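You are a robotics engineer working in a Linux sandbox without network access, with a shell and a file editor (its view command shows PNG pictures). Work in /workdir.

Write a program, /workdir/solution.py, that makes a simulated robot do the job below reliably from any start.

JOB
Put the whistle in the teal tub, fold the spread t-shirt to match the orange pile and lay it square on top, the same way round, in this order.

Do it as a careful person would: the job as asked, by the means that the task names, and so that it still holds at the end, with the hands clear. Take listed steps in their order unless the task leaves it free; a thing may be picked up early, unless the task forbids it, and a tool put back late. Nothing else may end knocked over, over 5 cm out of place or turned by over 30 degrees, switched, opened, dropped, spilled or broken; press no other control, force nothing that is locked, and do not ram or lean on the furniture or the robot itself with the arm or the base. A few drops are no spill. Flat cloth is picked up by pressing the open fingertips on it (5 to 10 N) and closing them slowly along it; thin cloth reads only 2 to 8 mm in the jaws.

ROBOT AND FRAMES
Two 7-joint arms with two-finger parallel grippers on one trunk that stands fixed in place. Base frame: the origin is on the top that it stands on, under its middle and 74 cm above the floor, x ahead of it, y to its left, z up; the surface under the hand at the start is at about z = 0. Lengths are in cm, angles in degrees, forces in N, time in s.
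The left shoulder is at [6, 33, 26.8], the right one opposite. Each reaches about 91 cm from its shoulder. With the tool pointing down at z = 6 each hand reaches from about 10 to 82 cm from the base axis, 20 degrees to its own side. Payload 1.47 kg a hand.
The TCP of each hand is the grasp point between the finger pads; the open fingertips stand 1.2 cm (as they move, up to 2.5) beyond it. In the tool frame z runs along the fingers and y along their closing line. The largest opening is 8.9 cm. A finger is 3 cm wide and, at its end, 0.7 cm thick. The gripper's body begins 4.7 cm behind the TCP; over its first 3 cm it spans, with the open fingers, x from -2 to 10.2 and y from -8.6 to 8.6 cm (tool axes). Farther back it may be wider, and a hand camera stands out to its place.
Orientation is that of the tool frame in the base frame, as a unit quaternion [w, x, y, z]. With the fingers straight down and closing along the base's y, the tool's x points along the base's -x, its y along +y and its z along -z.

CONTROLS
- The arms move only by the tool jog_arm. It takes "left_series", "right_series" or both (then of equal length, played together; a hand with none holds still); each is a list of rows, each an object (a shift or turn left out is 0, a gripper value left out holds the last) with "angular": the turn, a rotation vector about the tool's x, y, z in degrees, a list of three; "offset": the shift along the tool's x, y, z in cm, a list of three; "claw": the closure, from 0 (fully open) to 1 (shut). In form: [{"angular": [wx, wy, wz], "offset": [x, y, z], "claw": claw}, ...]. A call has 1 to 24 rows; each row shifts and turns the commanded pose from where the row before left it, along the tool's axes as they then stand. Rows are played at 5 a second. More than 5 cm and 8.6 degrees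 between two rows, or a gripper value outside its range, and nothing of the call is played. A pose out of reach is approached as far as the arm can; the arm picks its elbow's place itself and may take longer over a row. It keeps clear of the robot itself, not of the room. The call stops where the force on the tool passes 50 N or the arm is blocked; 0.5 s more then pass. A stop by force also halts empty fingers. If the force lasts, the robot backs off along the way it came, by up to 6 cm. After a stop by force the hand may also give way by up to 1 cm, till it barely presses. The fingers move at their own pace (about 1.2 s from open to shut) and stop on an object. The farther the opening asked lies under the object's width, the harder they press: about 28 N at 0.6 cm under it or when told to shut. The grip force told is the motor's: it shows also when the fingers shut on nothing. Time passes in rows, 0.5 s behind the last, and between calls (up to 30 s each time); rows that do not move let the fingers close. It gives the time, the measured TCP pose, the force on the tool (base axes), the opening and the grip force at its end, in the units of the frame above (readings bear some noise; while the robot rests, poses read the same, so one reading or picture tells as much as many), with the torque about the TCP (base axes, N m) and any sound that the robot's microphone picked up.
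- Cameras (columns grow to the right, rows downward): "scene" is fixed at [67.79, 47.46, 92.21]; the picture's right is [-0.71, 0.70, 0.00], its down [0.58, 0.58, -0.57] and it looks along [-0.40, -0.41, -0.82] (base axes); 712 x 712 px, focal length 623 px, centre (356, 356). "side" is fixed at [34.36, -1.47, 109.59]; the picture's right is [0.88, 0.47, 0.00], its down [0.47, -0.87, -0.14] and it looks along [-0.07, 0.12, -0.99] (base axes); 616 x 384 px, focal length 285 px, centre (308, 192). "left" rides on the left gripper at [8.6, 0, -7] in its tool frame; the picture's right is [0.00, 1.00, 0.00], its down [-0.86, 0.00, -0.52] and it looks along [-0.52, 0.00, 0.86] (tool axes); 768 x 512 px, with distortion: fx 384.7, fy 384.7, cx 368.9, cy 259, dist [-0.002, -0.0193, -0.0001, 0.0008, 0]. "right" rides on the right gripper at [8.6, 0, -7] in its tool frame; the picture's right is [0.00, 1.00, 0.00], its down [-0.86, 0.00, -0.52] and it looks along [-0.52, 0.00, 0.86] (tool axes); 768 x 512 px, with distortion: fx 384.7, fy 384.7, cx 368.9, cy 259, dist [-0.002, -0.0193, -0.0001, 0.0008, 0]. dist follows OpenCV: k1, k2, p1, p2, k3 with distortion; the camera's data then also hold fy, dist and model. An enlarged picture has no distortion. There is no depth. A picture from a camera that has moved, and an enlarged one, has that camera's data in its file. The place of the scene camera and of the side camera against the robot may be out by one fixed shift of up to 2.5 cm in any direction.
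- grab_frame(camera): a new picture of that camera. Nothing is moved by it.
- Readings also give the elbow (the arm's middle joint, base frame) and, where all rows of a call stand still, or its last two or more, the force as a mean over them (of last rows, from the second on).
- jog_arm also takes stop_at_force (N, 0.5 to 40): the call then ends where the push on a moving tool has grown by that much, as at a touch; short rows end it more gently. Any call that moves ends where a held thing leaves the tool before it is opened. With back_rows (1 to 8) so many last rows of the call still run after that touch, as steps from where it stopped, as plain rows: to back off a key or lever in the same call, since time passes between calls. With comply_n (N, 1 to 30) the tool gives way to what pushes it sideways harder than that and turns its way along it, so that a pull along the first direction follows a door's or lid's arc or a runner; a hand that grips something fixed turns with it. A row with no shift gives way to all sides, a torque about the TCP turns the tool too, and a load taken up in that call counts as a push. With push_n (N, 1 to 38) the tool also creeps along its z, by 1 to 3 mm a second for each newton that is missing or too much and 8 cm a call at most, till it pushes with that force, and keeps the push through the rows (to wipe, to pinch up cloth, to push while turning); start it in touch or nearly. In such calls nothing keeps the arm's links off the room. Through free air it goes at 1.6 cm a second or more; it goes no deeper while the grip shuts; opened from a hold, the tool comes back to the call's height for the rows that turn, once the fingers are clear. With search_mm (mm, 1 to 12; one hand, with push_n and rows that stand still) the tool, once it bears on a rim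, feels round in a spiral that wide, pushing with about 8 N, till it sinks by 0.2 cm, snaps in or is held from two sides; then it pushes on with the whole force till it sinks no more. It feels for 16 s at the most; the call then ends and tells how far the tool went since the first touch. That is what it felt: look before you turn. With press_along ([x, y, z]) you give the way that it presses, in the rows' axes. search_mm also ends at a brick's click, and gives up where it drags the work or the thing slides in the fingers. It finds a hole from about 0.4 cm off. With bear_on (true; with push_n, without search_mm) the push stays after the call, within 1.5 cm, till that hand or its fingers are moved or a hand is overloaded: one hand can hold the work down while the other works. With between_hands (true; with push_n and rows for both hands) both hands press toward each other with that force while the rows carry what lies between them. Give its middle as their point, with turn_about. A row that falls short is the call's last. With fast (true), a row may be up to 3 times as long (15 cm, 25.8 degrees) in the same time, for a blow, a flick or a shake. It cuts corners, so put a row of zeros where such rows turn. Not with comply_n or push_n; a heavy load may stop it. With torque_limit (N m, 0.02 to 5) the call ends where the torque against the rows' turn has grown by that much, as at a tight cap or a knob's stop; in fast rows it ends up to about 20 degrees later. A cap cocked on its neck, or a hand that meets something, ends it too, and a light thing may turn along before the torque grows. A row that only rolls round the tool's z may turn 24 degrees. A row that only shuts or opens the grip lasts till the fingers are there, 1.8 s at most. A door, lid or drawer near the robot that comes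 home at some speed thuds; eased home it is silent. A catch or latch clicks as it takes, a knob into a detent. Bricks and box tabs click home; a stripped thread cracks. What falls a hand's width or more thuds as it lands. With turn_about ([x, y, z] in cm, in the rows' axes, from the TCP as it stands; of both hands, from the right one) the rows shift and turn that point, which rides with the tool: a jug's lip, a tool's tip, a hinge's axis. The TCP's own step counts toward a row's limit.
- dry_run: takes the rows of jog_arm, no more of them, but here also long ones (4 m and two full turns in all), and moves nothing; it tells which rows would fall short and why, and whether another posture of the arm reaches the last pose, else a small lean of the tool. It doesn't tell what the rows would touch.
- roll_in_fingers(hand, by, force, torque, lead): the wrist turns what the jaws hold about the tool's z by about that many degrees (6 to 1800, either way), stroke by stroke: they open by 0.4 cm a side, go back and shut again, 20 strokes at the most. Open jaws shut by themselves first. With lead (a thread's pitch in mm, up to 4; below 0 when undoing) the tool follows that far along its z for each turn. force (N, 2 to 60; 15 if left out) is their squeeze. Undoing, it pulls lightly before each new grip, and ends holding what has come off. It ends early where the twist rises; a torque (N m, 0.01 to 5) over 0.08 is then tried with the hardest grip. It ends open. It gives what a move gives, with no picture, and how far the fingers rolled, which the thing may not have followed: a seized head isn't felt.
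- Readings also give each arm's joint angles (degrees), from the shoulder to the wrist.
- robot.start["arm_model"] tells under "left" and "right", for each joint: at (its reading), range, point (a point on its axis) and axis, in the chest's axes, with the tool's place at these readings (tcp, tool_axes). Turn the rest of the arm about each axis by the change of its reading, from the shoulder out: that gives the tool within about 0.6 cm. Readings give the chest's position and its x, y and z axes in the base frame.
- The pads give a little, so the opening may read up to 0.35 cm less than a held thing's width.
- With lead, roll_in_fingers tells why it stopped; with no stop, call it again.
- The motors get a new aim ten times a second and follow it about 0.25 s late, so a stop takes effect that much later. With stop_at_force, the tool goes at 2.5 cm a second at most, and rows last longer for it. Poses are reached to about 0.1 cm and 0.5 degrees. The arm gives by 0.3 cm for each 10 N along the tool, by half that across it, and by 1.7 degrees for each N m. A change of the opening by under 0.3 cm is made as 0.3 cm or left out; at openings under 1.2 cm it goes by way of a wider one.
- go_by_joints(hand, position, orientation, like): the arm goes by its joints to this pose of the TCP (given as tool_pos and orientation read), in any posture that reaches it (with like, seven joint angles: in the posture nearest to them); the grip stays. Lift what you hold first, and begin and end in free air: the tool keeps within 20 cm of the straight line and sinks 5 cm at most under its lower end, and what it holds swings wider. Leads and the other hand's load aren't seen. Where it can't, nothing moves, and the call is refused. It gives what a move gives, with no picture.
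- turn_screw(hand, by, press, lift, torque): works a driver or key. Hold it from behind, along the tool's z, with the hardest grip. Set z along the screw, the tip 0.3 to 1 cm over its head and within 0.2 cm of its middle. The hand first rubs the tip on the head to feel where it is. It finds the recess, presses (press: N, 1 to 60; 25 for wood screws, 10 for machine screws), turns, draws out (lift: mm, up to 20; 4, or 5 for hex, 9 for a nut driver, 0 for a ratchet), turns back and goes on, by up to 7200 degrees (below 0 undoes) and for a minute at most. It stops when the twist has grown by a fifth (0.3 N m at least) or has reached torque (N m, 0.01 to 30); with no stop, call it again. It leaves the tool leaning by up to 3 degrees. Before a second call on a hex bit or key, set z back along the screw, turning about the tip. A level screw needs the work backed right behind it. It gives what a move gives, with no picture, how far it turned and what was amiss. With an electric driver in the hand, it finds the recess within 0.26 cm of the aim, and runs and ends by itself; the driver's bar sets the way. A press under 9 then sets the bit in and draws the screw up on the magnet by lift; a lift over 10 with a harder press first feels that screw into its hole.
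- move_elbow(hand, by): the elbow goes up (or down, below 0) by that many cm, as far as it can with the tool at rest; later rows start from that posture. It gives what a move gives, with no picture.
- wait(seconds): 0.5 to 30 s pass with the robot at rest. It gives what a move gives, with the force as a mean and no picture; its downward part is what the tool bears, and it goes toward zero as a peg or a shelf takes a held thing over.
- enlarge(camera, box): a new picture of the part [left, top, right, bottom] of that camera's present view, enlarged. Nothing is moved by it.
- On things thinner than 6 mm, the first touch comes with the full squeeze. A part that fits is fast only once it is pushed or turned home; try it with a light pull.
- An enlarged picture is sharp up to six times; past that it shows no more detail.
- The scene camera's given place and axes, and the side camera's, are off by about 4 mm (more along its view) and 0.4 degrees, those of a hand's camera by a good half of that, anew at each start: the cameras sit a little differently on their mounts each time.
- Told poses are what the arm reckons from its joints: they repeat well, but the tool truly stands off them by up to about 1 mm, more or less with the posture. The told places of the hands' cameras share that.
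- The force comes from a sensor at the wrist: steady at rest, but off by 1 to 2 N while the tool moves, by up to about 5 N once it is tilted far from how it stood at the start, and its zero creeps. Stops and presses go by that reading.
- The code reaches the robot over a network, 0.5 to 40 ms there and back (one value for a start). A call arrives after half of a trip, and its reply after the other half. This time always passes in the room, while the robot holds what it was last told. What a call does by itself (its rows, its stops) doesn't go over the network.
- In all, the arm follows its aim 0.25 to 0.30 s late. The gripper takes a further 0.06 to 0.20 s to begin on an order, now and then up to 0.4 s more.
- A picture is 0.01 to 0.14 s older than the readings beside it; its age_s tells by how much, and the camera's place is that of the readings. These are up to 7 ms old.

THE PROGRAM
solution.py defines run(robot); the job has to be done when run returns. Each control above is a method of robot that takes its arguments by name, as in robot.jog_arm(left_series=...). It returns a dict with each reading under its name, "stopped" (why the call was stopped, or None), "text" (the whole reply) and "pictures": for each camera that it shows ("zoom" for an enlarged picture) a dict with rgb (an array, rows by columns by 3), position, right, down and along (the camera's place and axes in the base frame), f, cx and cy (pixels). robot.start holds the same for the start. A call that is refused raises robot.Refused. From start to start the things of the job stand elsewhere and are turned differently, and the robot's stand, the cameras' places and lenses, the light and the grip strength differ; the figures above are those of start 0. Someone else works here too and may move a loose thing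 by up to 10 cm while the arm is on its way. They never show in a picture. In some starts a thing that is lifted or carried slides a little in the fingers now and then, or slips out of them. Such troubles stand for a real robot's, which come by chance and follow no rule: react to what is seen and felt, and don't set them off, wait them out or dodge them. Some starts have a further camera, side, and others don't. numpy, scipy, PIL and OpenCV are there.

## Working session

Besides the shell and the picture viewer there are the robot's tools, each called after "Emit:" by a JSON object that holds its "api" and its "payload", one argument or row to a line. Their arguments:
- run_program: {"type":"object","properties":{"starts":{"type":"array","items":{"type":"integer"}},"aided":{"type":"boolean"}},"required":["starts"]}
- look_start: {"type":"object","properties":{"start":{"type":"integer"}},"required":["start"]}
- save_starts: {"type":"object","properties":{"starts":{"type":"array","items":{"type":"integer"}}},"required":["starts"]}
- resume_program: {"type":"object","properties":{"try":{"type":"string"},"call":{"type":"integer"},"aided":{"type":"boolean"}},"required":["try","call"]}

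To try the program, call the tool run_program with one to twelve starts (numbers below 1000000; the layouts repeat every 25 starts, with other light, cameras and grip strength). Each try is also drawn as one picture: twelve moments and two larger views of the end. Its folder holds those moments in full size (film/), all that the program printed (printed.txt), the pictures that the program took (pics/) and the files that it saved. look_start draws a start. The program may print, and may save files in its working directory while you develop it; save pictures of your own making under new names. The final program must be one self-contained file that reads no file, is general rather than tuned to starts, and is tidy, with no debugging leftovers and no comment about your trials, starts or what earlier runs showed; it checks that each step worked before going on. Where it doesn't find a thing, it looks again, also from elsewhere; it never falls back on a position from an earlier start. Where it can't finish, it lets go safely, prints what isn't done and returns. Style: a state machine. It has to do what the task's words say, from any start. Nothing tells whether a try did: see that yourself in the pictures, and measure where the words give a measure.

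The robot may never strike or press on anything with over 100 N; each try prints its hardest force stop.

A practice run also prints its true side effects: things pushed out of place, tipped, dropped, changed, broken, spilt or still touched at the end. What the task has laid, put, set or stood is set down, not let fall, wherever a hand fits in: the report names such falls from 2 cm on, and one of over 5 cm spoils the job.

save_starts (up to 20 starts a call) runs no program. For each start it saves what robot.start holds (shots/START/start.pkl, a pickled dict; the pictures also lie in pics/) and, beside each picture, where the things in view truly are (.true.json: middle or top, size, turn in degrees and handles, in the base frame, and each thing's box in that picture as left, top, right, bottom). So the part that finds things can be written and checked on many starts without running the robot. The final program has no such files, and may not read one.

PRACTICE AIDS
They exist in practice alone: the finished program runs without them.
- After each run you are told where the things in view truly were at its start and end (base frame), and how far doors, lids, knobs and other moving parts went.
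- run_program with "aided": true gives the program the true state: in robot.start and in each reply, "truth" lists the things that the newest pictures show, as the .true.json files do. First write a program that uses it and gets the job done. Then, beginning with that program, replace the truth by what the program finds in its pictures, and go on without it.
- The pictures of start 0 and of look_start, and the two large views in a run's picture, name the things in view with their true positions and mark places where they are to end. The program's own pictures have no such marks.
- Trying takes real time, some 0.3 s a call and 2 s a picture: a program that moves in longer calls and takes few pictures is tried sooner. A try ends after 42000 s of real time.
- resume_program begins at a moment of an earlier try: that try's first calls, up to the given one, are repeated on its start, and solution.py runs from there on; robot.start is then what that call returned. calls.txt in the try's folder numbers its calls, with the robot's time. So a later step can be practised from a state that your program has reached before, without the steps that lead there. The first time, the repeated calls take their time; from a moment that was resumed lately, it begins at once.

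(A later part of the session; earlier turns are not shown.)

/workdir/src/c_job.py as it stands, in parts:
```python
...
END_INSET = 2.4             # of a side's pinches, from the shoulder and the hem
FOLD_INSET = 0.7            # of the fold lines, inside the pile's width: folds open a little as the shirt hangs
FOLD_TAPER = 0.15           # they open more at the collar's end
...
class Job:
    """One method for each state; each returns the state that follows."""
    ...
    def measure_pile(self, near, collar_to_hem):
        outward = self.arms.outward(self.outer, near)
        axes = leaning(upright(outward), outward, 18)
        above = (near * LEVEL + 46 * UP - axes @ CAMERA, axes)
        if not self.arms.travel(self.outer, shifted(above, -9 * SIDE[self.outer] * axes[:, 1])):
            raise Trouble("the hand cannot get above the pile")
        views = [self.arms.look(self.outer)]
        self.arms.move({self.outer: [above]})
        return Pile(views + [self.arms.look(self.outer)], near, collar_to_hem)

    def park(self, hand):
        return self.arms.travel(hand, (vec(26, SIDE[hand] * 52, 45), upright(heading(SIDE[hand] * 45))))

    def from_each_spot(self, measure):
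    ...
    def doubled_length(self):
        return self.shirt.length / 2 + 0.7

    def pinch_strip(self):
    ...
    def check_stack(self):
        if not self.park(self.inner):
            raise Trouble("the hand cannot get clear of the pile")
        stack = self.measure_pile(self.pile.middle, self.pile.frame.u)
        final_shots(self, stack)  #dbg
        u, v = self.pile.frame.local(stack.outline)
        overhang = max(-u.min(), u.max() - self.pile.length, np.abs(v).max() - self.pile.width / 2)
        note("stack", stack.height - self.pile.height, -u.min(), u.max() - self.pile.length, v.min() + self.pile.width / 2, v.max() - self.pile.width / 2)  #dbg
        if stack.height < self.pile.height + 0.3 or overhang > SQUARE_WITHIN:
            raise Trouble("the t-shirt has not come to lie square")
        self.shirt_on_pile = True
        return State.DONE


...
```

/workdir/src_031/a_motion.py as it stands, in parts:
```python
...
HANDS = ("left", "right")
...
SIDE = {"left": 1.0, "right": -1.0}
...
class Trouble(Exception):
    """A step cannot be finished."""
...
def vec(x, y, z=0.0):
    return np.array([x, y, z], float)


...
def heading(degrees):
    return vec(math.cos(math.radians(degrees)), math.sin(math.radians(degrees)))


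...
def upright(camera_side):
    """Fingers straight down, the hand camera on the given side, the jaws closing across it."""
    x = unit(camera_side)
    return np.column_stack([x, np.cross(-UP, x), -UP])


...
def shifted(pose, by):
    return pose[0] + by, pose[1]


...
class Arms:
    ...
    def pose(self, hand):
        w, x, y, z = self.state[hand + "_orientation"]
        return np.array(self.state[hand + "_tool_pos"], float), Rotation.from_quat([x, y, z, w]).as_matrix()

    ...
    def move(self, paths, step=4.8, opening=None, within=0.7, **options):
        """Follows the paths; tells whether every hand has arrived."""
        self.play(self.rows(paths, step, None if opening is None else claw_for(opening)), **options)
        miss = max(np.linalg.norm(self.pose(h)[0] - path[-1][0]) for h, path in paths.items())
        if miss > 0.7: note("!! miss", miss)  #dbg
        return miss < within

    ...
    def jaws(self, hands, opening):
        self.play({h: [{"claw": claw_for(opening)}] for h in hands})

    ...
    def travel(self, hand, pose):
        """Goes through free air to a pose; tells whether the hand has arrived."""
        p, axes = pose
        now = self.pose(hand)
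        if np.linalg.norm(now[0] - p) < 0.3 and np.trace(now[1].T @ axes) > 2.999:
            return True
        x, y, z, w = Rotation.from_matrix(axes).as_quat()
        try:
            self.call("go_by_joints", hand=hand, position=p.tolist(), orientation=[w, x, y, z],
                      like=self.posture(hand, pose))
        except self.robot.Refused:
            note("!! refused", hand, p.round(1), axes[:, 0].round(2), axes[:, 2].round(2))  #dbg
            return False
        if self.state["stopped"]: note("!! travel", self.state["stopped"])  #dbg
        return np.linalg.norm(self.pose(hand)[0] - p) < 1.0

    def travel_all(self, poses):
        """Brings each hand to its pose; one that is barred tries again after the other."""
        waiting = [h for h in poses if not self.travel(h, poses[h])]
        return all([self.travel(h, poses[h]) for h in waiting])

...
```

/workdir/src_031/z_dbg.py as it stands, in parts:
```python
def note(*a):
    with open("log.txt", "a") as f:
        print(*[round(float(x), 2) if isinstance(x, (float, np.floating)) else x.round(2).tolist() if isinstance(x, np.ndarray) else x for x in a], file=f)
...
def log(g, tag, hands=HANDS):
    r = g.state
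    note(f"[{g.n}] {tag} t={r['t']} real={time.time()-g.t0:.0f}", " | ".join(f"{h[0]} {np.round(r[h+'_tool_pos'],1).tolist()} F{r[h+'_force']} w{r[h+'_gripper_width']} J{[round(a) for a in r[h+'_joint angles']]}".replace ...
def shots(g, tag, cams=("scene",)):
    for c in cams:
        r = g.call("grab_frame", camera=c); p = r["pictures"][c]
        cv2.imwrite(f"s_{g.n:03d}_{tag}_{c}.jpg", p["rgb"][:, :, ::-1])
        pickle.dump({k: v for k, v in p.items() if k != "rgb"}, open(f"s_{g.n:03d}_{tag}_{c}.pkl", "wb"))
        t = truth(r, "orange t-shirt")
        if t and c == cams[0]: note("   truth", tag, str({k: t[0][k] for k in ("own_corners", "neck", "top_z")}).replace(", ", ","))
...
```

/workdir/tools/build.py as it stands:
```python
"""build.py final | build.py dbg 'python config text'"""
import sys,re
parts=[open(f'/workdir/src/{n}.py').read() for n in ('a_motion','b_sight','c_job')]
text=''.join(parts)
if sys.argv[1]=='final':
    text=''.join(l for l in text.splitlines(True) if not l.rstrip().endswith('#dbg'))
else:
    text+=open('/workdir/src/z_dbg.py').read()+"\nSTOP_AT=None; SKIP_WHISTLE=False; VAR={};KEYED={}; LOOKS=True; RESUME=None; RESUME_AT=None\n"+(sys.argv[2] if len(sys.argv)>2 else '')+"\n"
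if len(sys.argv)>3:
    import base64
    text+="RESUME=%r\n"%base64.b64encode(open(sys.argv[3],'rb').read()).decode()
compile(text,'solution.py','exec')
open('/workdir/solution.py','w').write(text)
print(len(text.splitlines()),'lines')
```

```bash
cd /workdir; python3 tools/meas.py 033 | cut -c1-120; tail -14 runs/033_start785/calls.txt | tr '\n' ';'; echo; tail -18 runs/033_start816/calls.txt | tr '\n' ';'; python3 tools/judge.py 033 775 776 777 782 784 785 788 791 792 797 798 816 && python3 -c "
import cv2,numpy as np
a=cv2.imread('view/j.png'); cv2.imwrite('view/j.png',np.vstack([a[:264],a[496:760]]))"
```

```text
775 max 22.0 mid 21.8 fold 20.9 len 26.3 | in -0.4 out 0.9 near 1.3 far 0.7 |  
776 max 23.7 mid 22.2 fold 20.4 len 25.8 | in 0.7 out 1.4 near 1.2 far 0.2 |  
777 max 22.0 mid 21.2 fold 20.1 len 26.5 | in -0.6 out 1.1 near 0.8 far 1.3 |  
782 max 21.4 mid 21.1 fold 20.4 len 25.3 | in 0.8 out -0.8 near 0.7 far 0.2 |  
784 max 21.9 mid 21.1 fold 20.0 len 26.2 | in -0.2 out 0.6 near 0.9 far 0.9 |  
785 no top view
788 max 21.7 mid 21.1 fold 20.2 len 26.5 | in -0.6 out 0.8 near 1.0 far 1.2 |  
791 max 23.6 mid 22.6 fold 20.0 len 25.3 | in 1.4 out 0.6 near 0.5 far 0.4 |  
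792 max 21.9 mid 20.6 fold 19.5 len 25.0 | in -0.4 out 0.8 near 0.9 far -0.2 |  
797 max 24.2 mid 22.7 fold 20.0 len 25.6 | in 1.5 out 1.2 near 1.1 far 0.1 |  
798 max 22.3 mid 21.4 fold 19.3 len 25.7 | in 0.4 out 0.4 near 0.1 far 1.2 |  
816 max 22.2 mid 21.7 fold 20.3 len 25.4 | in 0.8 out -0.1 near 0.1 far 0.9 |  
033 mean [22.45 21.6  20.11 25.78  0.31  0.64  0.77  0.61] max [24.2 22.7 20.9 26.5  1.5  1.4  1.3  1.3]
77 110.3 s jog_arm;78 113.2 s jog_arm;79 116.3 s jog_arm;80 120.4 s jog_arm;81 120.4 s grab_frame;82 125.2 s jog_arm;83 126.3 s jog_arm;84 126.4 s dry_run;85 127.8 s jog_arm;86 129.6 s jog_arm;87 130.7 s jog_arm;88 130.7 s dry_run;89 132.1 s jog_arm;90 133.2 s jog_arm;
90 127.8 s jog_arm;91 130.6 s jog_arm;92 135.5 s jog_arm;93 135.5 s grab_frame;94 140.3 s jog_arm;95 142.2 s jog_arm;96 142.2 s dry_run;97 142.2 s dry_run;98 143.6 s jog_arm;99 146.3 s jog_arm;100 148.2 s jog_arm;101 148.2 s dry_run;102 149.7 s jog_arm;103 152.9 s go_by_joints;104 155.0 s go_by_joints;105 155.1 s grab_frame;106 156.0 s jog_arm;107 156.0 s grab_frame;
```

View /workdir/view/j.png

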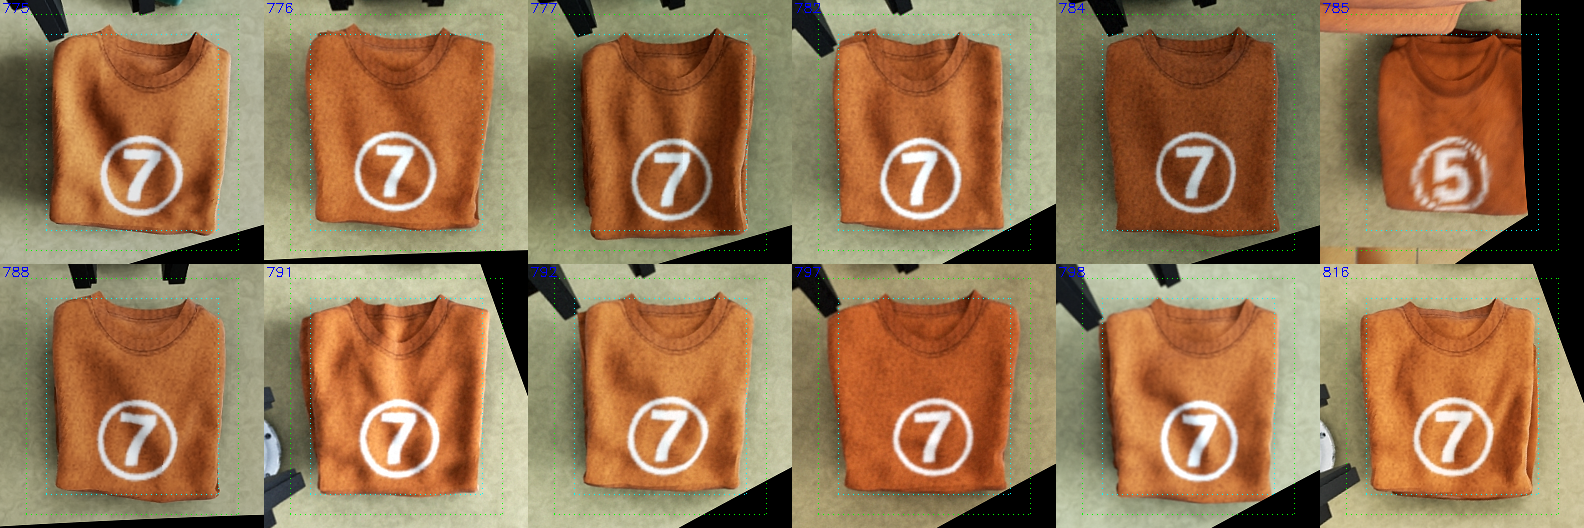

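View /workdir/runs/033_start785/film.png

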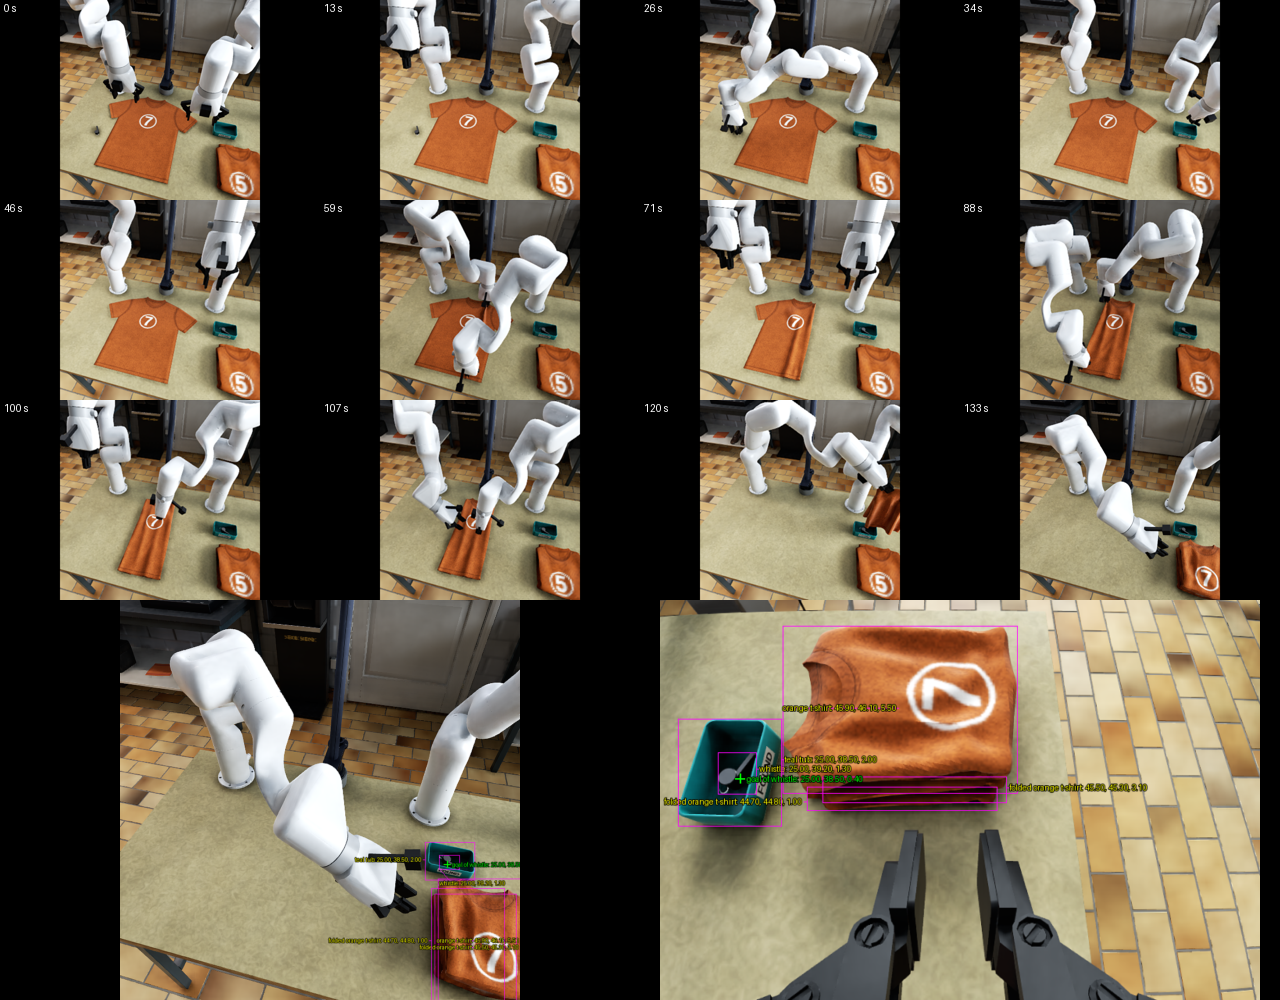

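```bash
cd /workdir && cp -r src src_033 && python3 - <<'E'
p='src/c_job.py'; s=open(p).read()
def rep(a,b):
    global s
    assert s.count(a)==1,a
    s=s.replace(a,b)
rep('''        return self.arms.travel(hand, (vec(26, SIDE[hand] * 52, 45), upright(heading(SIDE[hand] * 45))))
''','''        """Takes a hand out of the other's way; if the joints find no way there, it is drawn back and up first."""
        arms, rest = self.arms, (vec(26, SIDE[hand] * 52, 45), upright(heading(SIDE[hand] * 45)))
        if not arms.travel(hand, rest):
            arms.move({hand: [(vec(45, SIDE[hand] * 10, 35), arms.pose(hand)[1])]})
        return arms.travel(hand, rest)
''')
rep('''        if not self.park(self.inner):
            raise Trouble("the hand cannot get clear of the pile")
''','''        self.park(self.inner)
''')
open(p,'w').write(s)
p='src/a_motion.py'; s=open(p).read()
rep('''        except self.robot.Refused:
''','''        except self.robot.Refused:
            note("!! why", str(__import__("sys").exc_info()[1])[:400])  #dbg
''')
open(p,'w').write(s)
E
python3 tools/build.py dbg '' && cat >> solution.py <<'E'
def run(robot):
    j = Job(robot); arms = j.arms; j.outer, j.inner = HANDS
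    log(arms, "start"); note("parked", j.park("right")); log(arms, "after")
    j.pile = j.measure_pile(vec(45.5, 45.3), vec(1, 0)); arms.jaws(["left"], 0); shots(arms, "top", ("left",))
E
```

```text
1388 lines
```

Emit:
{"api": "resume_program", "payload": {
  "try": "033_start785",
  "call": 89
}}

```text
start 785: the program ran to its end; ended at 145 s after 9 calls; force stops 0; side effects: none; picture: runs/034_start785/film.png
truly, at the start (base frame, cm): whistle middle [41.6, -30.4, 0.9], turned 39.0 degrees; teal tub top [25.0, 38.5, 0.4], turned 89.0 degrees; orange t-shirt middle [33.1, -4.4, 0.2], its own corners (two of the hem, then the upper outer ends) [[59.2, -22.5, 0.2], [59.0, 14.0, 0.3], [20.3, 23.0, 0.3], [20.6, -31.9, 0.3]], the middle of its top edge [10.7, -4.5, 0.2], 100% lying open; folded orange t-shirt middle [45.5, 45.3, 3.1], turned 91.0 degrees; teal tub middle [25.0, 38.5, 2.0], turned 89.0 degrees; folded orange t-shirt middle [44.7, 44.8, 1.0], turned 89.0 degrees
truly, at the end (base frame, cm): whistle middle [25.0, 39.2, 1.3], turned -116.0 degrees; teal tub top [25.0, 38.5, 0.4], turned 89.0 degrees; orange t-shirt middle [45.9, 46.1, 5.5], its own corners (two of the hem, then the upper outer ends) [[33.6, 42.1, 4.6], [34.6, 49.9, 5.1], [42.0, 45.8, 5.5], [41.0, 50.7, 6.1]], the middle of its top edge [33.9, 46.2, 4.3], 26% lying open; folded orange t-shirt middle [45.5, 45.3, 3.1], turned 91.0 degrees; folded orange t-shirt middle [44.7, 44.8, 1.0], turned 89.0 degrees; teal tub middle [25.0, 38.5, 2.0], turned 89.0 degrees
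```

```bash
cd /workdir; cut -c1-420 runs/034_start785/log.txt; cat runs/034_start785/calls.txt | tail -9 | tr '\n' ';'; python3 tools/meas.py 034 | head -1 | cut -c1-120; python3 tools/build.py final
```

```text
[0] start t=132.1 real=0 l [55.6,53.5,23.7] F[0.6,-0.2,-0.2] w2.2 J[104,-30,-118,93,-13,77,77] | r [50.4,29.1,20.2] F[-0.1,1.4,-1.1] w2.23 J[44,40,7,80,56,33,-84]
!! why it found no way there; nothing moved
!! refused right [26.0, -52.0, 45.0] [0.71, -0.71, 0.0] [-0.0, -0.0, -1.0]
parked True
[3] after t=137.2 real=15 l [55.6,53.5,23.7] F[0.1,-0.1,-0.2] w2.2 J[104,-30,-118,92,-13,77,77] | r [26.0,-52.0,45.0] F[-0.1,-0.3,0.1] w2.23 J[-44,-33,0,110,0,103,1]
89 132.1 s jog_arm;90 134.4 s jog_arm;91 137.2 s go_by_joints;92 140.7 s go_by_joints;93 140.7 s grab_frame;94 142.4 s jog_arm;95 142.4 s grab_frame;96 144.8 s jog_arm;97 144.8 s grab_frame;785 max 21.4 mid 20.7 fold 19.6 len 25.8 | in -0.5 out 0.4 near 1.0 far 0.4 |  
1280 lines
```

```bash
cd /workdir && python3 - <<'E'
def rep(a,b):
    global s
    assert s.count(a)==1,a
    s=s.replace(a,b)
p='src/c_job.py'; s=open(p).read()
rep('''        """Takes a hand out of the other's way; if the joints find no way there, it is drawn back and up first."""
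        arms, rest = self.arms, (vec(26, SIDE[hand] * 52, 45), upright(heading(SIDE[hand] * 45)))
        if not arms.travel(hand, rest):
            arms.move({hand: [(vec(45, SIDE[hand] * 10, 35), arms.pose(hand)[1])]})
        return arms.travel(hand, rest)
''','''        return self.arms.get_to(hand, (vec(26, SIDE[hand] * 52, 45), upright(heading(SIDE[hand] * 45))))
''')
rep("if not self.arms.travel(self.outer, shifted(above,","if not self.arms.get_to(self.outer, shifted(above,")
rep("FOLD_INSET = 0.7            #","FOLD_INSET = 0.85           #")
rep('''        return self.shirt.length / 2 + 0.7
''','''        """The upper half is a little the longer, to cover the hem."""
        return self.shirt.length / 2 + 0.5
''')
open(p,'w').write(s)
p='src/a_motion.py'; s=open(p).read()
rep('''    def travel_all(self, poses):
''','''    def get_to(self, hand, pose):
        """Travels to a pose; if the joints find no way there, by a stop high in front of the robot."""
        if self.travel(hand, pose):
            return True
        self.move({hand: [(vec(45, SIDE[hand] * 12, 35), self.pose(hand)[1])]})
        return self.travel(hand, pose)

    def travel_all(self, poses):
''')
rep("return all([self.travel(h, poses[h]) for h in waiting])","return all([self.get_to(h, poses[h]) for h in waiting])")
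open(p,'w').write(s)
E
python3 tools/build.py final; awk 'length>120' solution.py; grep -c -E "dbg|note\(|log\(|shots\(|pickle|open\(" solution.py; cp solution.py final_035.py; diff final_033.py final_035.py
```

```text
1284 lines
0
252a253,259
>     def get_to(self, hand, pose):
>         """Travels to a pose; if the joints find no way there, by a stop high in front of the robot."""
>         if self.travel(hand, pose):
>             return True
>         self.move({hand: [(vec(45, SIDE[hand] * 12, 35), self.pose(hand)[1])]})
>         return self.travel(hand, pose)
> 
256c263
<         return all([self.travel(h, poses[h]) for h in waiting])
---
>         return all([self.get_to(h, poses[h]) for h in waiting])
669c676
< FOLD_INSET = 0.7            # of the fold lines, inside the pile's width: folds open a little as the shirt hangs
---
> FOLD_INSET = 0.85           # of the fold lines, inside the pile's width: folds open a little as the shirt hangs
794c801
<         if not self.arms.travel(self.outer, shifted(above, -9 * SIDE[self.outer] * axes[:, 1])):
---
>         if not self.arms.get_to(self.outer, shifted(above, -9 * SIDE[self.outer] * axes[:, 1])):
801c808
<         return self.arms.travel(hand, (vec(26, SIDE[hand] * 52, 45), upright(heading(SIDE[hand] * 45))))
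---
>         return self.arms.get_to(hand, (vec(26, SIDE[hand] * 52, 45), upright(heading(SIDE[hand] * 45))))
1176c1183,1184
<         return self.shirt.length / 2 + 0.7
---
>         """The upper half is a little the longer, to cover the hem."""
>         return self.shirt.length / 2 + 0.5
1265,1266c1273
<         if not self.park(self.inner):
<             raise Trouble("the hand cannot get clear of the pile")
---
>         self.park(self.inner)
```

Emit:
{"api": "run_program", "payload": {
  "starts": [779,794,795,796,801,802,806,809,812,817,822,841]
}}

```text
start 779: the program ran to its end; ended at 128 s after 92 calls; force stops 0; side effects: none; picture: runs/035_start779/film.png
truly, at the start (base frame, cm): whistle middle [41.5, -20.2, 0.9], turned 170.0 degrees; teal tub top [19.6, 35.3, 0.4], turned 93.0 degrees; orange t-shirt middle [34.1, 0.9, 0.2], its own corners (two of the hem, then the upper outer ends) [[61.3, -15.5, 0.2], [58.7, 20.9, 0.3], [19.5, 27.4, 0.3], [23.3, -27.3, 0.3]], the middle of its top edge [11.7, -0.6, 0.2], 100% lying open; folded orange t-shirt middle [45.5, 45.3, 3.1], turned 91.0 degrees; folded orange t-shirt middle [44.7, 44.8, 1.0], turned 89.0 degrees; teal tub middle [19.6, 35.3, 2.0], turned 93.0 degrees
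truly, at the end (base frame, cm): whistle middle [19.7, 34.9, 1.3], turned 137.0 degrees; teal tub top [19.8, 35.5, 0.4], turned 93.0 degrees; orange t-shirt middle [46.6, 45.9, 5.5], its own corners (two of the hem, then the upper outer ends) [[35.6, 37.6, 4.6], [36.6, 47.4, 5.1], [41.3, 43.1, 5.7], [42.1, 43.4, 4.7]], the middle of its top edge [34.5, 46.7, 4.3], 28% lying open; folded orange t-shirt middle [45.5, 45.3, 3.1], turned 91.0 degrees; folded orange t-shirt middle [44.7, 44.8, 1.0], turned 89.0 degrees; teal tub middle [19.8, 35.5, 2.0], turned 93.0 degrees

start 794: the program ran to its end; ended at 160 s after 111 calls; force stops 0; side effects: none; picture: runs/035_start794/film.png
truly, at the start (base frame, cm): whistle middle [48.3, -39.6, 0.9], turned 171.0 degrees; teal tub top [21.4, 48.5, 0.4], turned 70.0 degrees; orange t-shirt middle [33.4, -0.8, 0.2], its own corners (two of the hem, then the upper outer ends) [[58.9, -19.7, 0.2], [59.8, 16.8, 0.3], [21.4, 27.0, 0.3], [20.0, -27.9, 0.3]], the middle of its top edge [11.0, -0.2, 0.2], 100% lying open; folded orange t-shirt middle [45.5, 45.3, 3.1], turned 91.0 degrees; folded orange t-shirt middle [44.7, 44.8, 1.0], turned 89.0 degrees; teal tub middle [21.4, 48.5, 2.0], turned 70.0 degrees
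truly, at the end (base frame, cm): whistle middle [21.4, 49.2, 1.3], turned -115.0 degrees; teal tub top [21.5, 48.6, 0.4], turned 70.0 degrees; orange t-shirt middle [45.9, 46.3, 5.5], its own corners (two of the hem, then the upper outer ends) [[34.2, 42.5, 5.1], [34.1, 50.5, 5.1], [40.6, 46.0, 4.7], [42.0, 51.5, 5.9]], the middle of its top edge [33.5, 46.5, 4.7], 26% lying open; folded orange t-shirt middle [45.5, 45.3, 3.1], turned 91.0 degrees; folded orange t-shirt middle [44.7, 44.8, 1.0], turned 89.0 degrees; teal tub middle [21.5, 48.6, 2.0], turned 70.0 degrees

start 795: the program ran to its end; ended at 137 s after 93 calls; force stops 0; side effects: none; picture: runs/035_start795/film.png
truly, at the start (base frame, cm): whistle middle [37.7, -31.5, 0.9], turned -43.0 degrees; teal tub top [21.6, 39.2, 0.4], turned 112.0 degrees; orange t-shirt middle [36.4, 2.0, 0.2], its own corners (two of the hem, then the upper outer ends) [[63.3, -14.7, 0.2], [61.3, 21.7, 0.3], [22.2, 28.7, 0.3], [25.3, -26.1, 0.3]], the middle of its top edge [14.0, 0.8, 0.2], 100% lying open; folded orange t-shirt middle [45.5, 45.3, 3.1], turned 91.0 degrees; folded orange t-shirt middle [44.7, 44.8, 1.0], turned 89.0 degrees; teal tub middle [21.6, 39.2, 2.0], turned 112.0 degrees
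truly, at the end (base frame, cm): whistle middle [21.4, 38.5, 1.3], turned 117.0 degrees; teal tub top [21.6, 39.2, 0.4], turned 112.0 degrees; orange t-shirt middle [45.7, 44.8, 5.4], its own corners (two of the hem, then the upper outer ends) [[33.2, 39.6, 4.9], [34.0, 51.0, 4.8], [41.9, 41.9, 5.7], [39.9, 43.6, 4.6]], the middle of its top edge [34.0, 45.1, 4.7], 27% lying open; folded orange t-shirt middle [45.7, 45.3, 3.1], turned 91.0 degrees; folded orange t-shirt middle [44.7, 44.8, 1.0], turned 89.0 degrees; teal tub middle [21.6, 39.2, 2.0], turned 112.0 degrees

start 796: the program ran to its end; ended at 140 s after 94 calls; force stops 0; side effects: none; picture: runs/035_start796/film.png
truly, at the start (base frame, cm): whistle middle [47.5, -23.7, 0.9], turned -59.0 degrees; teal tub top [13.5, 49.6, 0.4], turned 120.0 degrees; orange t-shirt middle [34.6, 6.7, 0.2], its own corners (two of the hem, then the upper outer ends) [[62.1, -9.1, 0.2], [58.8, 27.2, 0.3], [19.5, 32.9, 0.3], [24.5, -21.8, 0.3]], the middle of its top edge [12.3, 4.7, 0.2], 100% lying open; folded orange t-shirt middle [45.5, 55.3, 3.1], turned 91.0 degrees; folded orange t-shirt middle [44.7, 54.8, 1.0], turned 89.0 degrees; teal tub middle [13.5, 49.6, 2.0], turned 120.0 degrees
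truly, at the end (base frame, cm): whistle middle [13.6, 48.6, 1.3], turned 108.0 degrees; teal tub top [13.5, 49.7, 0.4], turned 120.0 degrees; orange t-shirt middle [46.3, 55.2, 5.6], its own corners (two of the hem, then the upper outer ends) [[34.5, 49.9, 4.8], [36.0, 56.4, 4.9], [42.1, 50.4, 5.6], [40.1, 53.5, 4.9]], the middle of its top edge [34.6, 56.1, 4.3], 26% lying open; folded orange t-shirt middle [45.5, 55.3, 3.1], turned 91.0 degrees; folded orange t-shirt middle [44.7, 54.8, 1.0], turned 89.0 degrees; teal tub middle [13.5, 49.7, 2.0], turned 120.0 degrees

start 801: the program ran to its end; ended at 148 s after 102 calls; force stops 0; side effects: none; picture: runs/035_start801/film.png
truly, at the start (base frame, cm): whistle middle [28.8, -39.4, 0.9], turned -95.0 degrees; teal tub top [23.4, 35.2, 0.4], turned 95.0 degrees; orange t-shirt middle [36.6, -8.7, 0.2], its own corners (two of the hem, then the upper outer ends) [[63.7, -25.2, 0.2], [61.3, 11.2, 0.3], [22.1, 17.9, 0.3], [25.8, -36.9, 0.3]], the middle of its top edge [14.2, -10.1, 0.2], 100% lying open; folded orange t-shirt middle [45.5, 35.3, 3.1], turned 91.0 degrees; folded orange t-shirt middle [44.7, 34.8, 1.0], turned 89.0 degrees; teal tub middle [23.4, 35.2, 2.0], turned 95.0 degrees
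truly, at the end (base frame, cm): whistle middle [24.1, 34.7, 1.3], turned 155.0 degrees; teal tub top [23.4, 35.2, 0.4], turned 95.0 degrees; orange t-shirt middle [46.1, 35.9, 5.6], its own corners (two of the hem, then the upper outer ends) [[32.5, 30.3, 5.0], [34.5, 40.1, 4.8], [43.7, 38.1, 6.2], [43.2, 40.0, 5.9]], the middle of its top edge [34.3, 35.7, 5.0], 26% lying open; folded orange t-shirt middle [45.6, 35.3, 3.1], turned 91.0 degrees; folded orange t-shirt middle [44.7, 34.8, 1.0], turned 89.0 degrees; teal tub middle [23.4, 35.2, 2.0], turned 95.0 degrees

start 802: the program ran to its end; ended at 92 s after 59 calls; force stops 0; side effects: none; picture: runs/035_start802/film.png
truly, at the start (base frame, cm): whistle middle [22.9, -32.4, 0.9], turned -12.0 degrees; teal tub top [21.4, 35.6, 0.4], turned 76.0 degrees; orange t-shirt middle [34.1, 0.9, 0.2], its own corners (two of the hem, then the upper outer ends) [[61.3, -15.5, 0.2], [58.7, 20.9, 0.3], [19.5, 27.4, 0.3], [23.3, -27.3, 0.3]], the middle of its top edge [11.7, -0.6, 0.2], 100% lying open; folded orange t-shirt middle [45.5, 45.3, 3.1], turned 91.0 degrees; folded orange t-shirt middle [44.7, 44.8, 1.0], turned 89.0 degrees; teal tub middle [21.4, 35.6, 2.0], turned 76.0 degrees
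truly, at the end (base frame, cm): whistle middle [25.4, -42.7, 0.9], turned -12.0 degrees; teal tub top [21.4, 35.6, 0.4], turned 76.0 degrees; orange t-shirt middle [34.1, 0.9, 0.2], its own corners (two of the hem, then the upper outer ends) [[61.3, -15.5, 0.2], [58.7, 20.9, 0.3], [19.5, 27.4, 0.3], [23.3, -27.3, 0.3]], the middle of its top edge [11.7, -0.6, 0.2], 100% lying open
Stopped in PASS_WHISTLE: the whistle cannot be passed on.
Not done: the whistle is not in the tub.
Not done: the t-shirt does not lie folded on the pile.

start 806: the program ran to its end; ended at 159 s after 112 calls; force stops 0; side effects: none; picture: runs/035_start806/film.png
truly, at the start (base frame, cm): whistle middle [40.4, -38.8, 0.9], turned -112.0 degrees; teal tub top [18.1, 48.2, 0.4], turned 126.0 degrees; orange t-shirt middle [30.1, -4.0, 0.2], its own corners (two of the hem, then the upper outer ends) [[57.3, -20.4, 0.2], [54.7, 16.0, 0.3], [15.5, 22.5, 0.3], [19.4, -32.2, 0.3]], the middle of its top edge [7.8, -5.5, 0.2], 100% lying open; folded orange t-shirt middle [45.5, 45.3, 3.1], turned 91.0 degrees; folded orange t-shirt middle [44.7, 44.8, 1.0], turned 89.0 degrees
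truly, at the end (base frame, cm): whistle middle [16.7, 48.2, 1.3], turned -42.0 degrees; teal tub top [18.1, 48.2, 0.4], turned 126.0 degrees; orange t-shirt middle [46.6, 45.9, 5.8], its own corners (two of the hem, then the upper outer ends) [[37.3, 39.6, 4.6], [34.7, 50.4, 5.1], [42.9, 45.4, 5.6], [42.9, 49.1, 6.3]], the middle of its top edge [34.4, 45.0, 4.3], 26% lying open; folded orange t-shirt middle [45.6, 45.3, 3.1], turned 91.0 degrees; folded orange t-shirt middle [44.7, 44.8, 1.0], turned 89.0 degrees; teal tub middle [18.1, 48.2, 2.0], turned 126.0 degrees

start 809: the program ran to its end; ended at 169 s after 116 calls; force stops 0; side effects: none; picture: runs/035_start809/film.png
truly, at the start (base frame, cm): whistle middle [31.8, -31.1, 0.9], turned 133.0 degrees; teal tub top [22.6, 34.9, 0.4], turned 90.0 degrees; orange t-shirt middle [30.0, 2.1, 0.2], its own corners (two of the hem, then the upper outer ends) [[56.4, -15.5, 0.2], [55.5, 21.0, 0.3], [16.7, 29.1, 0.9], [18.0, -25.7, 0.3]], the middle of its top edge [7.6, 1.5, 0.2], 100% lying open; folded orange t-shirt middle [45.5, 45.3, 3.1], turned 91.0 degrees; teal tub middle [22.6, 34.9, 2.0], turned 90.0 degrees; folded orange t-shirt middle [44.7, 44.8, 1.0], turned 89.0 degrees
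truly, at the end (base frame, cm): whistle middle [21.2, 38.6, 1.3], turned -73.0 degrees; teal tub top [22.6, 38.3, 0.4], turned 94.0 degrees; orange t-shirt middle [46.1, 45.5, 5.6], its own corners (two of the hem, then the upper outer ends) [[34.7, 42.2, 4.6], [38.5, 47.6, 5.9], [41.2, 45.4, 4.9], [40.6, 42.0, 5.2]], the middle of its top edge [34.5, 46.6, 4.3], 27% lying open; folded orange t-shirt middle [45.6, 45.3, 3.1], turned 91.0 degrees; folded orange t-shirt middle [44.7, 44.8, 1.0], turned 89.0 degrees; teal tub middle [22.6, 38.3, 2.0], turned 94.0 degrees

start 812: the program ran to its end; ended at 168 s after 114 calls; force stops 0; side effects: none; picture: runs/035_start812/film.png
truly, at the start (base frame, cm): whistle middle [19.2, -30.0, 0.9], turned -56.0 degrees; teal tub top [19.5, 38.6, 0.4], turned 107.0 degrees; orange t-shirt middle [36.8, 1.7, 0.2], its own corners (two of the hem, then the upper outer ends) [[63.7, -15.2, 0.2], [61.8, 21.2, 0.3], [22.7, 28.4, 0.3], [25.5, -26.4, 0.3]], the middle of its top edge [14.4, 0.5, 0.2], 100% lying open; folded orange t-shirt middle [45.5, 45.3, 3.1], turned 91.0 degrees; folded orange t-shirt middle [44.7, 44.8, 1.0], turned 89.0 degrees; teal tub middle [19.5, 38.6, 2.0], turned 107.0 degrees
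truly, at the end (base frame, cm): whistle middle [18.2, 38.5, 1.3], turned 113.0 degrees; teal tub top [19.3, 38.6, 0.4], turned 107.0 degrees; orange t-shirt middle [46.1, 45.7, 5.6], its own corners (two of the hem, then the upper outer ends) [[34.6, 41.5, 4.6], [35.5, 50.2, 4.7], [40.0, 41.2, 6.9], [41.1, 46.2, 6.8]], the middle of its top edge [34.5, 44.8, 4.3], 27% lying open; folded orange t-shirt middle [45.5, 45.3, 3.1], turned 91.0 degrees; folded orange t-shirt middle [44.7, 44.8, 1.0], turned 89.0 degrees; teal tub middle [19.3, 38.6, 2.0], turned 107.0 degrees

start 817: the program ran to its end; ended at 143 s after 93 calls; force stops 0; side effects: none; picture: runs/035_start817/film.png
truly, at the start (base frame, cm): whistle middle [43.6, -24.4, 0.9], turned 88.0 degrees; teal tub top [13.8, 46.8, 0.4], turned 117.0 degrees; orange t-shirt middle [31.9, 7.1, 0.2], its own corners (two of the hem, then the upper outer ends) [[54.4, -15.3, 0.2], [60.6, 20.7, 0.3], [24.0, 36.2, 0.3], [14.8, -17.9, 0.3]], the middle of its top edge [9.8, 10.8, 0.2], 100% lying open; folded orange t-shirt middle [45.5, 55.3, 3.1], turned 91.0 degrees; folded orange t-shirt middle [44.7, 54.8, 1.0], turned 89.0 degrees; teal tub middle [13.8, 46.8, 2.0], turned 117.0 degrees
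truly, at the end (base frame, cm): whistle middle [12.9, 47.0, 1.3], turned -49.0 degrees; teal tub top [13.8, 47.0, 0.4], turned 117.0 degrees; orange t-shirt middle [46.0, 55.7, 5.5], its own corners (two of the hem, then the upper outer ends) [[34.2, 48.9, 4.8], [35.6, 57.2, 5.7], [41.2, 50.9, 5.7], [39.6, 53.1, 4.7]], the middle of its top edge [33.8, 57.7, 5.0], 27% lying open; folded orange t-shirt middle [45.5, 55.3, 3.1], turned 91.0 degrees; folded orange t-shirt middle [44.7, 54.8, 1.0], turned 89.0 degrees; teal tub middle [13.8, 47.0, 2.0], turned 117.0 degrees

start 822: the program ran to its end; ended at 169 s after 113 calls; force stops 0; side effects: none; picture: runs/035_start822/film.png
truly, at the start (base frame, cm): whistle middle [21.5, -28.8, 0.9], turned -116.0 degrees; teal tub top [21.0, 49.7, 0.4], turned 104.0 degrees; orange t-shirt middle [33.4, 5.8, 0.2], its own corners (two of the hem, then the upper outer ends) [[60.3, -11.1, 0.2], [58.4, 25.3, 0.3], [19.3, 32.5, 0.3], [22.1, -22.3, 0.3]], the middle of its top edge [11.0, 4.6, 0.2], 100% lying open; folded orange t-shirt middle [45.5, 55.3, 3.1], turned 91.0 degrees; folded orange t-shirt middle [44.7, 54.8, 1.0], turned 89.0 degrees; teal tub middle [21.0, 49.7, 2.0], turned 104.0 degrees
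truly, at the end (base frame, cm): whistle middle [20.6, 49.6, 1.3], turned 100.0 degrees; teal tub top [21.0, 49.7, 0.4], turned 105.0 degrees; orange t-shirt middle [46.0, 55.7, 5.5], its own corners (two of the hem, then the upper outer ends) [[34.3, 51.3, 5.0], [35.4, 57.6, 5.8], [42.3, 51.2, 5.6], [41.2, 54.9, 4.7]], the middle of its top edge [34.5, 55.1, 4.7], 25% lying open; folded orange t-shirt middle [45.5, 55.3, 3.1], turned 91.0 degrees; folded orange t-shirt middle [44.7, 54.8, 1.0], turned 89.0 degrees; teal tub middle [21.0, 49.7, 2.0], turned 105.0 degrees

start 841: the program ran to its end; ended at 161 s after 108 calls; force stops 0; side effects: none; picture: runs/035_start841/film.png
truly, at the start (base frame, cm): whistle middle [37.8, 27.3, 0.9], turned -135.0 degrees; teal tub top [39.6, -58.1, 0.4], turned -77.0 degrees; orange t-shirt middle [31.4, -6.7, 0.2], its own corners (two of the hem, then the upper outer ends) [[5.2, 11.1, 0.2], [5.7, -25.3, 0.3], [44.5, -33.9, 0.3], [43.7, 21.0, 0.3]], the middle of its top edge [53.8, -6.3, 0.2], 100% lying open; teal tub middle [39.6, -58.1, 2.0], turned -77.0 degrees; folded orange t-shirt middle [14.5, -55.3, 3.1], turned -89.0 degrees; folded orange t-shirt middle [15.3, -54.8, 1.0], turned -91.0 degrees
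truly, at the end (base frame, cm): whistle middle [40.2, -58.7, 1.3], turned 131.0 degrees; teal tub top [39.7, -58.2, 0.4], turned -77.0 degrees; orange t-shirt middle [13.7, -55.5, 5.4], its own corners (two of the hem, then the upper outer ends) [[26.1, -50.3, 5.1], [24.0, -63.0, 5.1], [20.3, -52.9, 5.5], [16.9, -56.4, 4.8]], the middle of its top edge [24.2, -52.5, 4.8], 27% lying open; folded orange t-shirt middle [14.5, -55.3, 3.1], turned -89.0 degrees; folded orange t-shirt middle [15.3, -54.8, 1.0], turned -91.0 degrees
```

```bash
cd /workdir && ls runs | tail -30 && python3 tools/meas.py 035
```

```text
031_start766
031_start767
031_start768
031_start774
032_start766
033_start775
033_start776
033_start777
033_start782
033_start784
033_start785
033_start788
033_start791
033_start792
033_start797
033_start798
033_start816
034_start785
035_start779
035_start794
035_start795
035_start796
035_start801
035_start802
035_start806
035_start809
035_start812
035_start817
035_start822
035_start841
779 max 22.2 mid 21.3 fold 19.4 len 25.4 | in 0.2 out 0.4 near -0.4 far 1.4 |  
794 max 21.5 mid 20.8 fold 19.5 len 25.9 | in -0.9 out 0.9 near 1.3 far 0.2 |  
795 max 21.4 mid 20.4 fold 19.5 len 25.0 | in 0.7 out -0.8 near 1.1 far -0.5 |  
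796 max 20.6 mid 19.9 fold 18.7 len 25.3 | in 0.2 out -1.2 near 0.2 far 0.7 |  
801 max 20.7 mid 20.5 fold 20.4 len 25.7 | in -0.8 out 0.0 near 1.3 far -0.0 |  
802 no top view
806 max 21.1 mid 20.8 fold 19.8 len 25.5 | in -0.4 out -0.0 near 0.6 far 0.5 |  
809 max 21.3 mid 20.8 fold 19.7 len 25.6 | in -0.0 out -0.1 near 0.2 far 1.1 |  
812 max 21.9 mid 21.1 fold 19.7 len 25.7 | in -0.5 out 0.9 near 0.5 far 0.8 |  
817 max 21.7 mid 20.6 fold 19.2 len 25.7 | in -0.3 out 0.5 near 0.2 far 1.2 |  
822 max 20.6 mid 20.0 fold 20.1 len 25.6 | in -0.9 out 0.1 near 1.2 far -0.1 |  
841 max 22.4 mid 20.4 fold 7.3 len 25.1 | in -0.4 out 1.3 near 0.1 far 0.6 |  
035 mean [21.4  20.61 18.48 25.48 -0.28  0.18  0.56  0.52] max [22.4 21.3 20.4 25.9  0.7  1.3  1.3  1.4]
```

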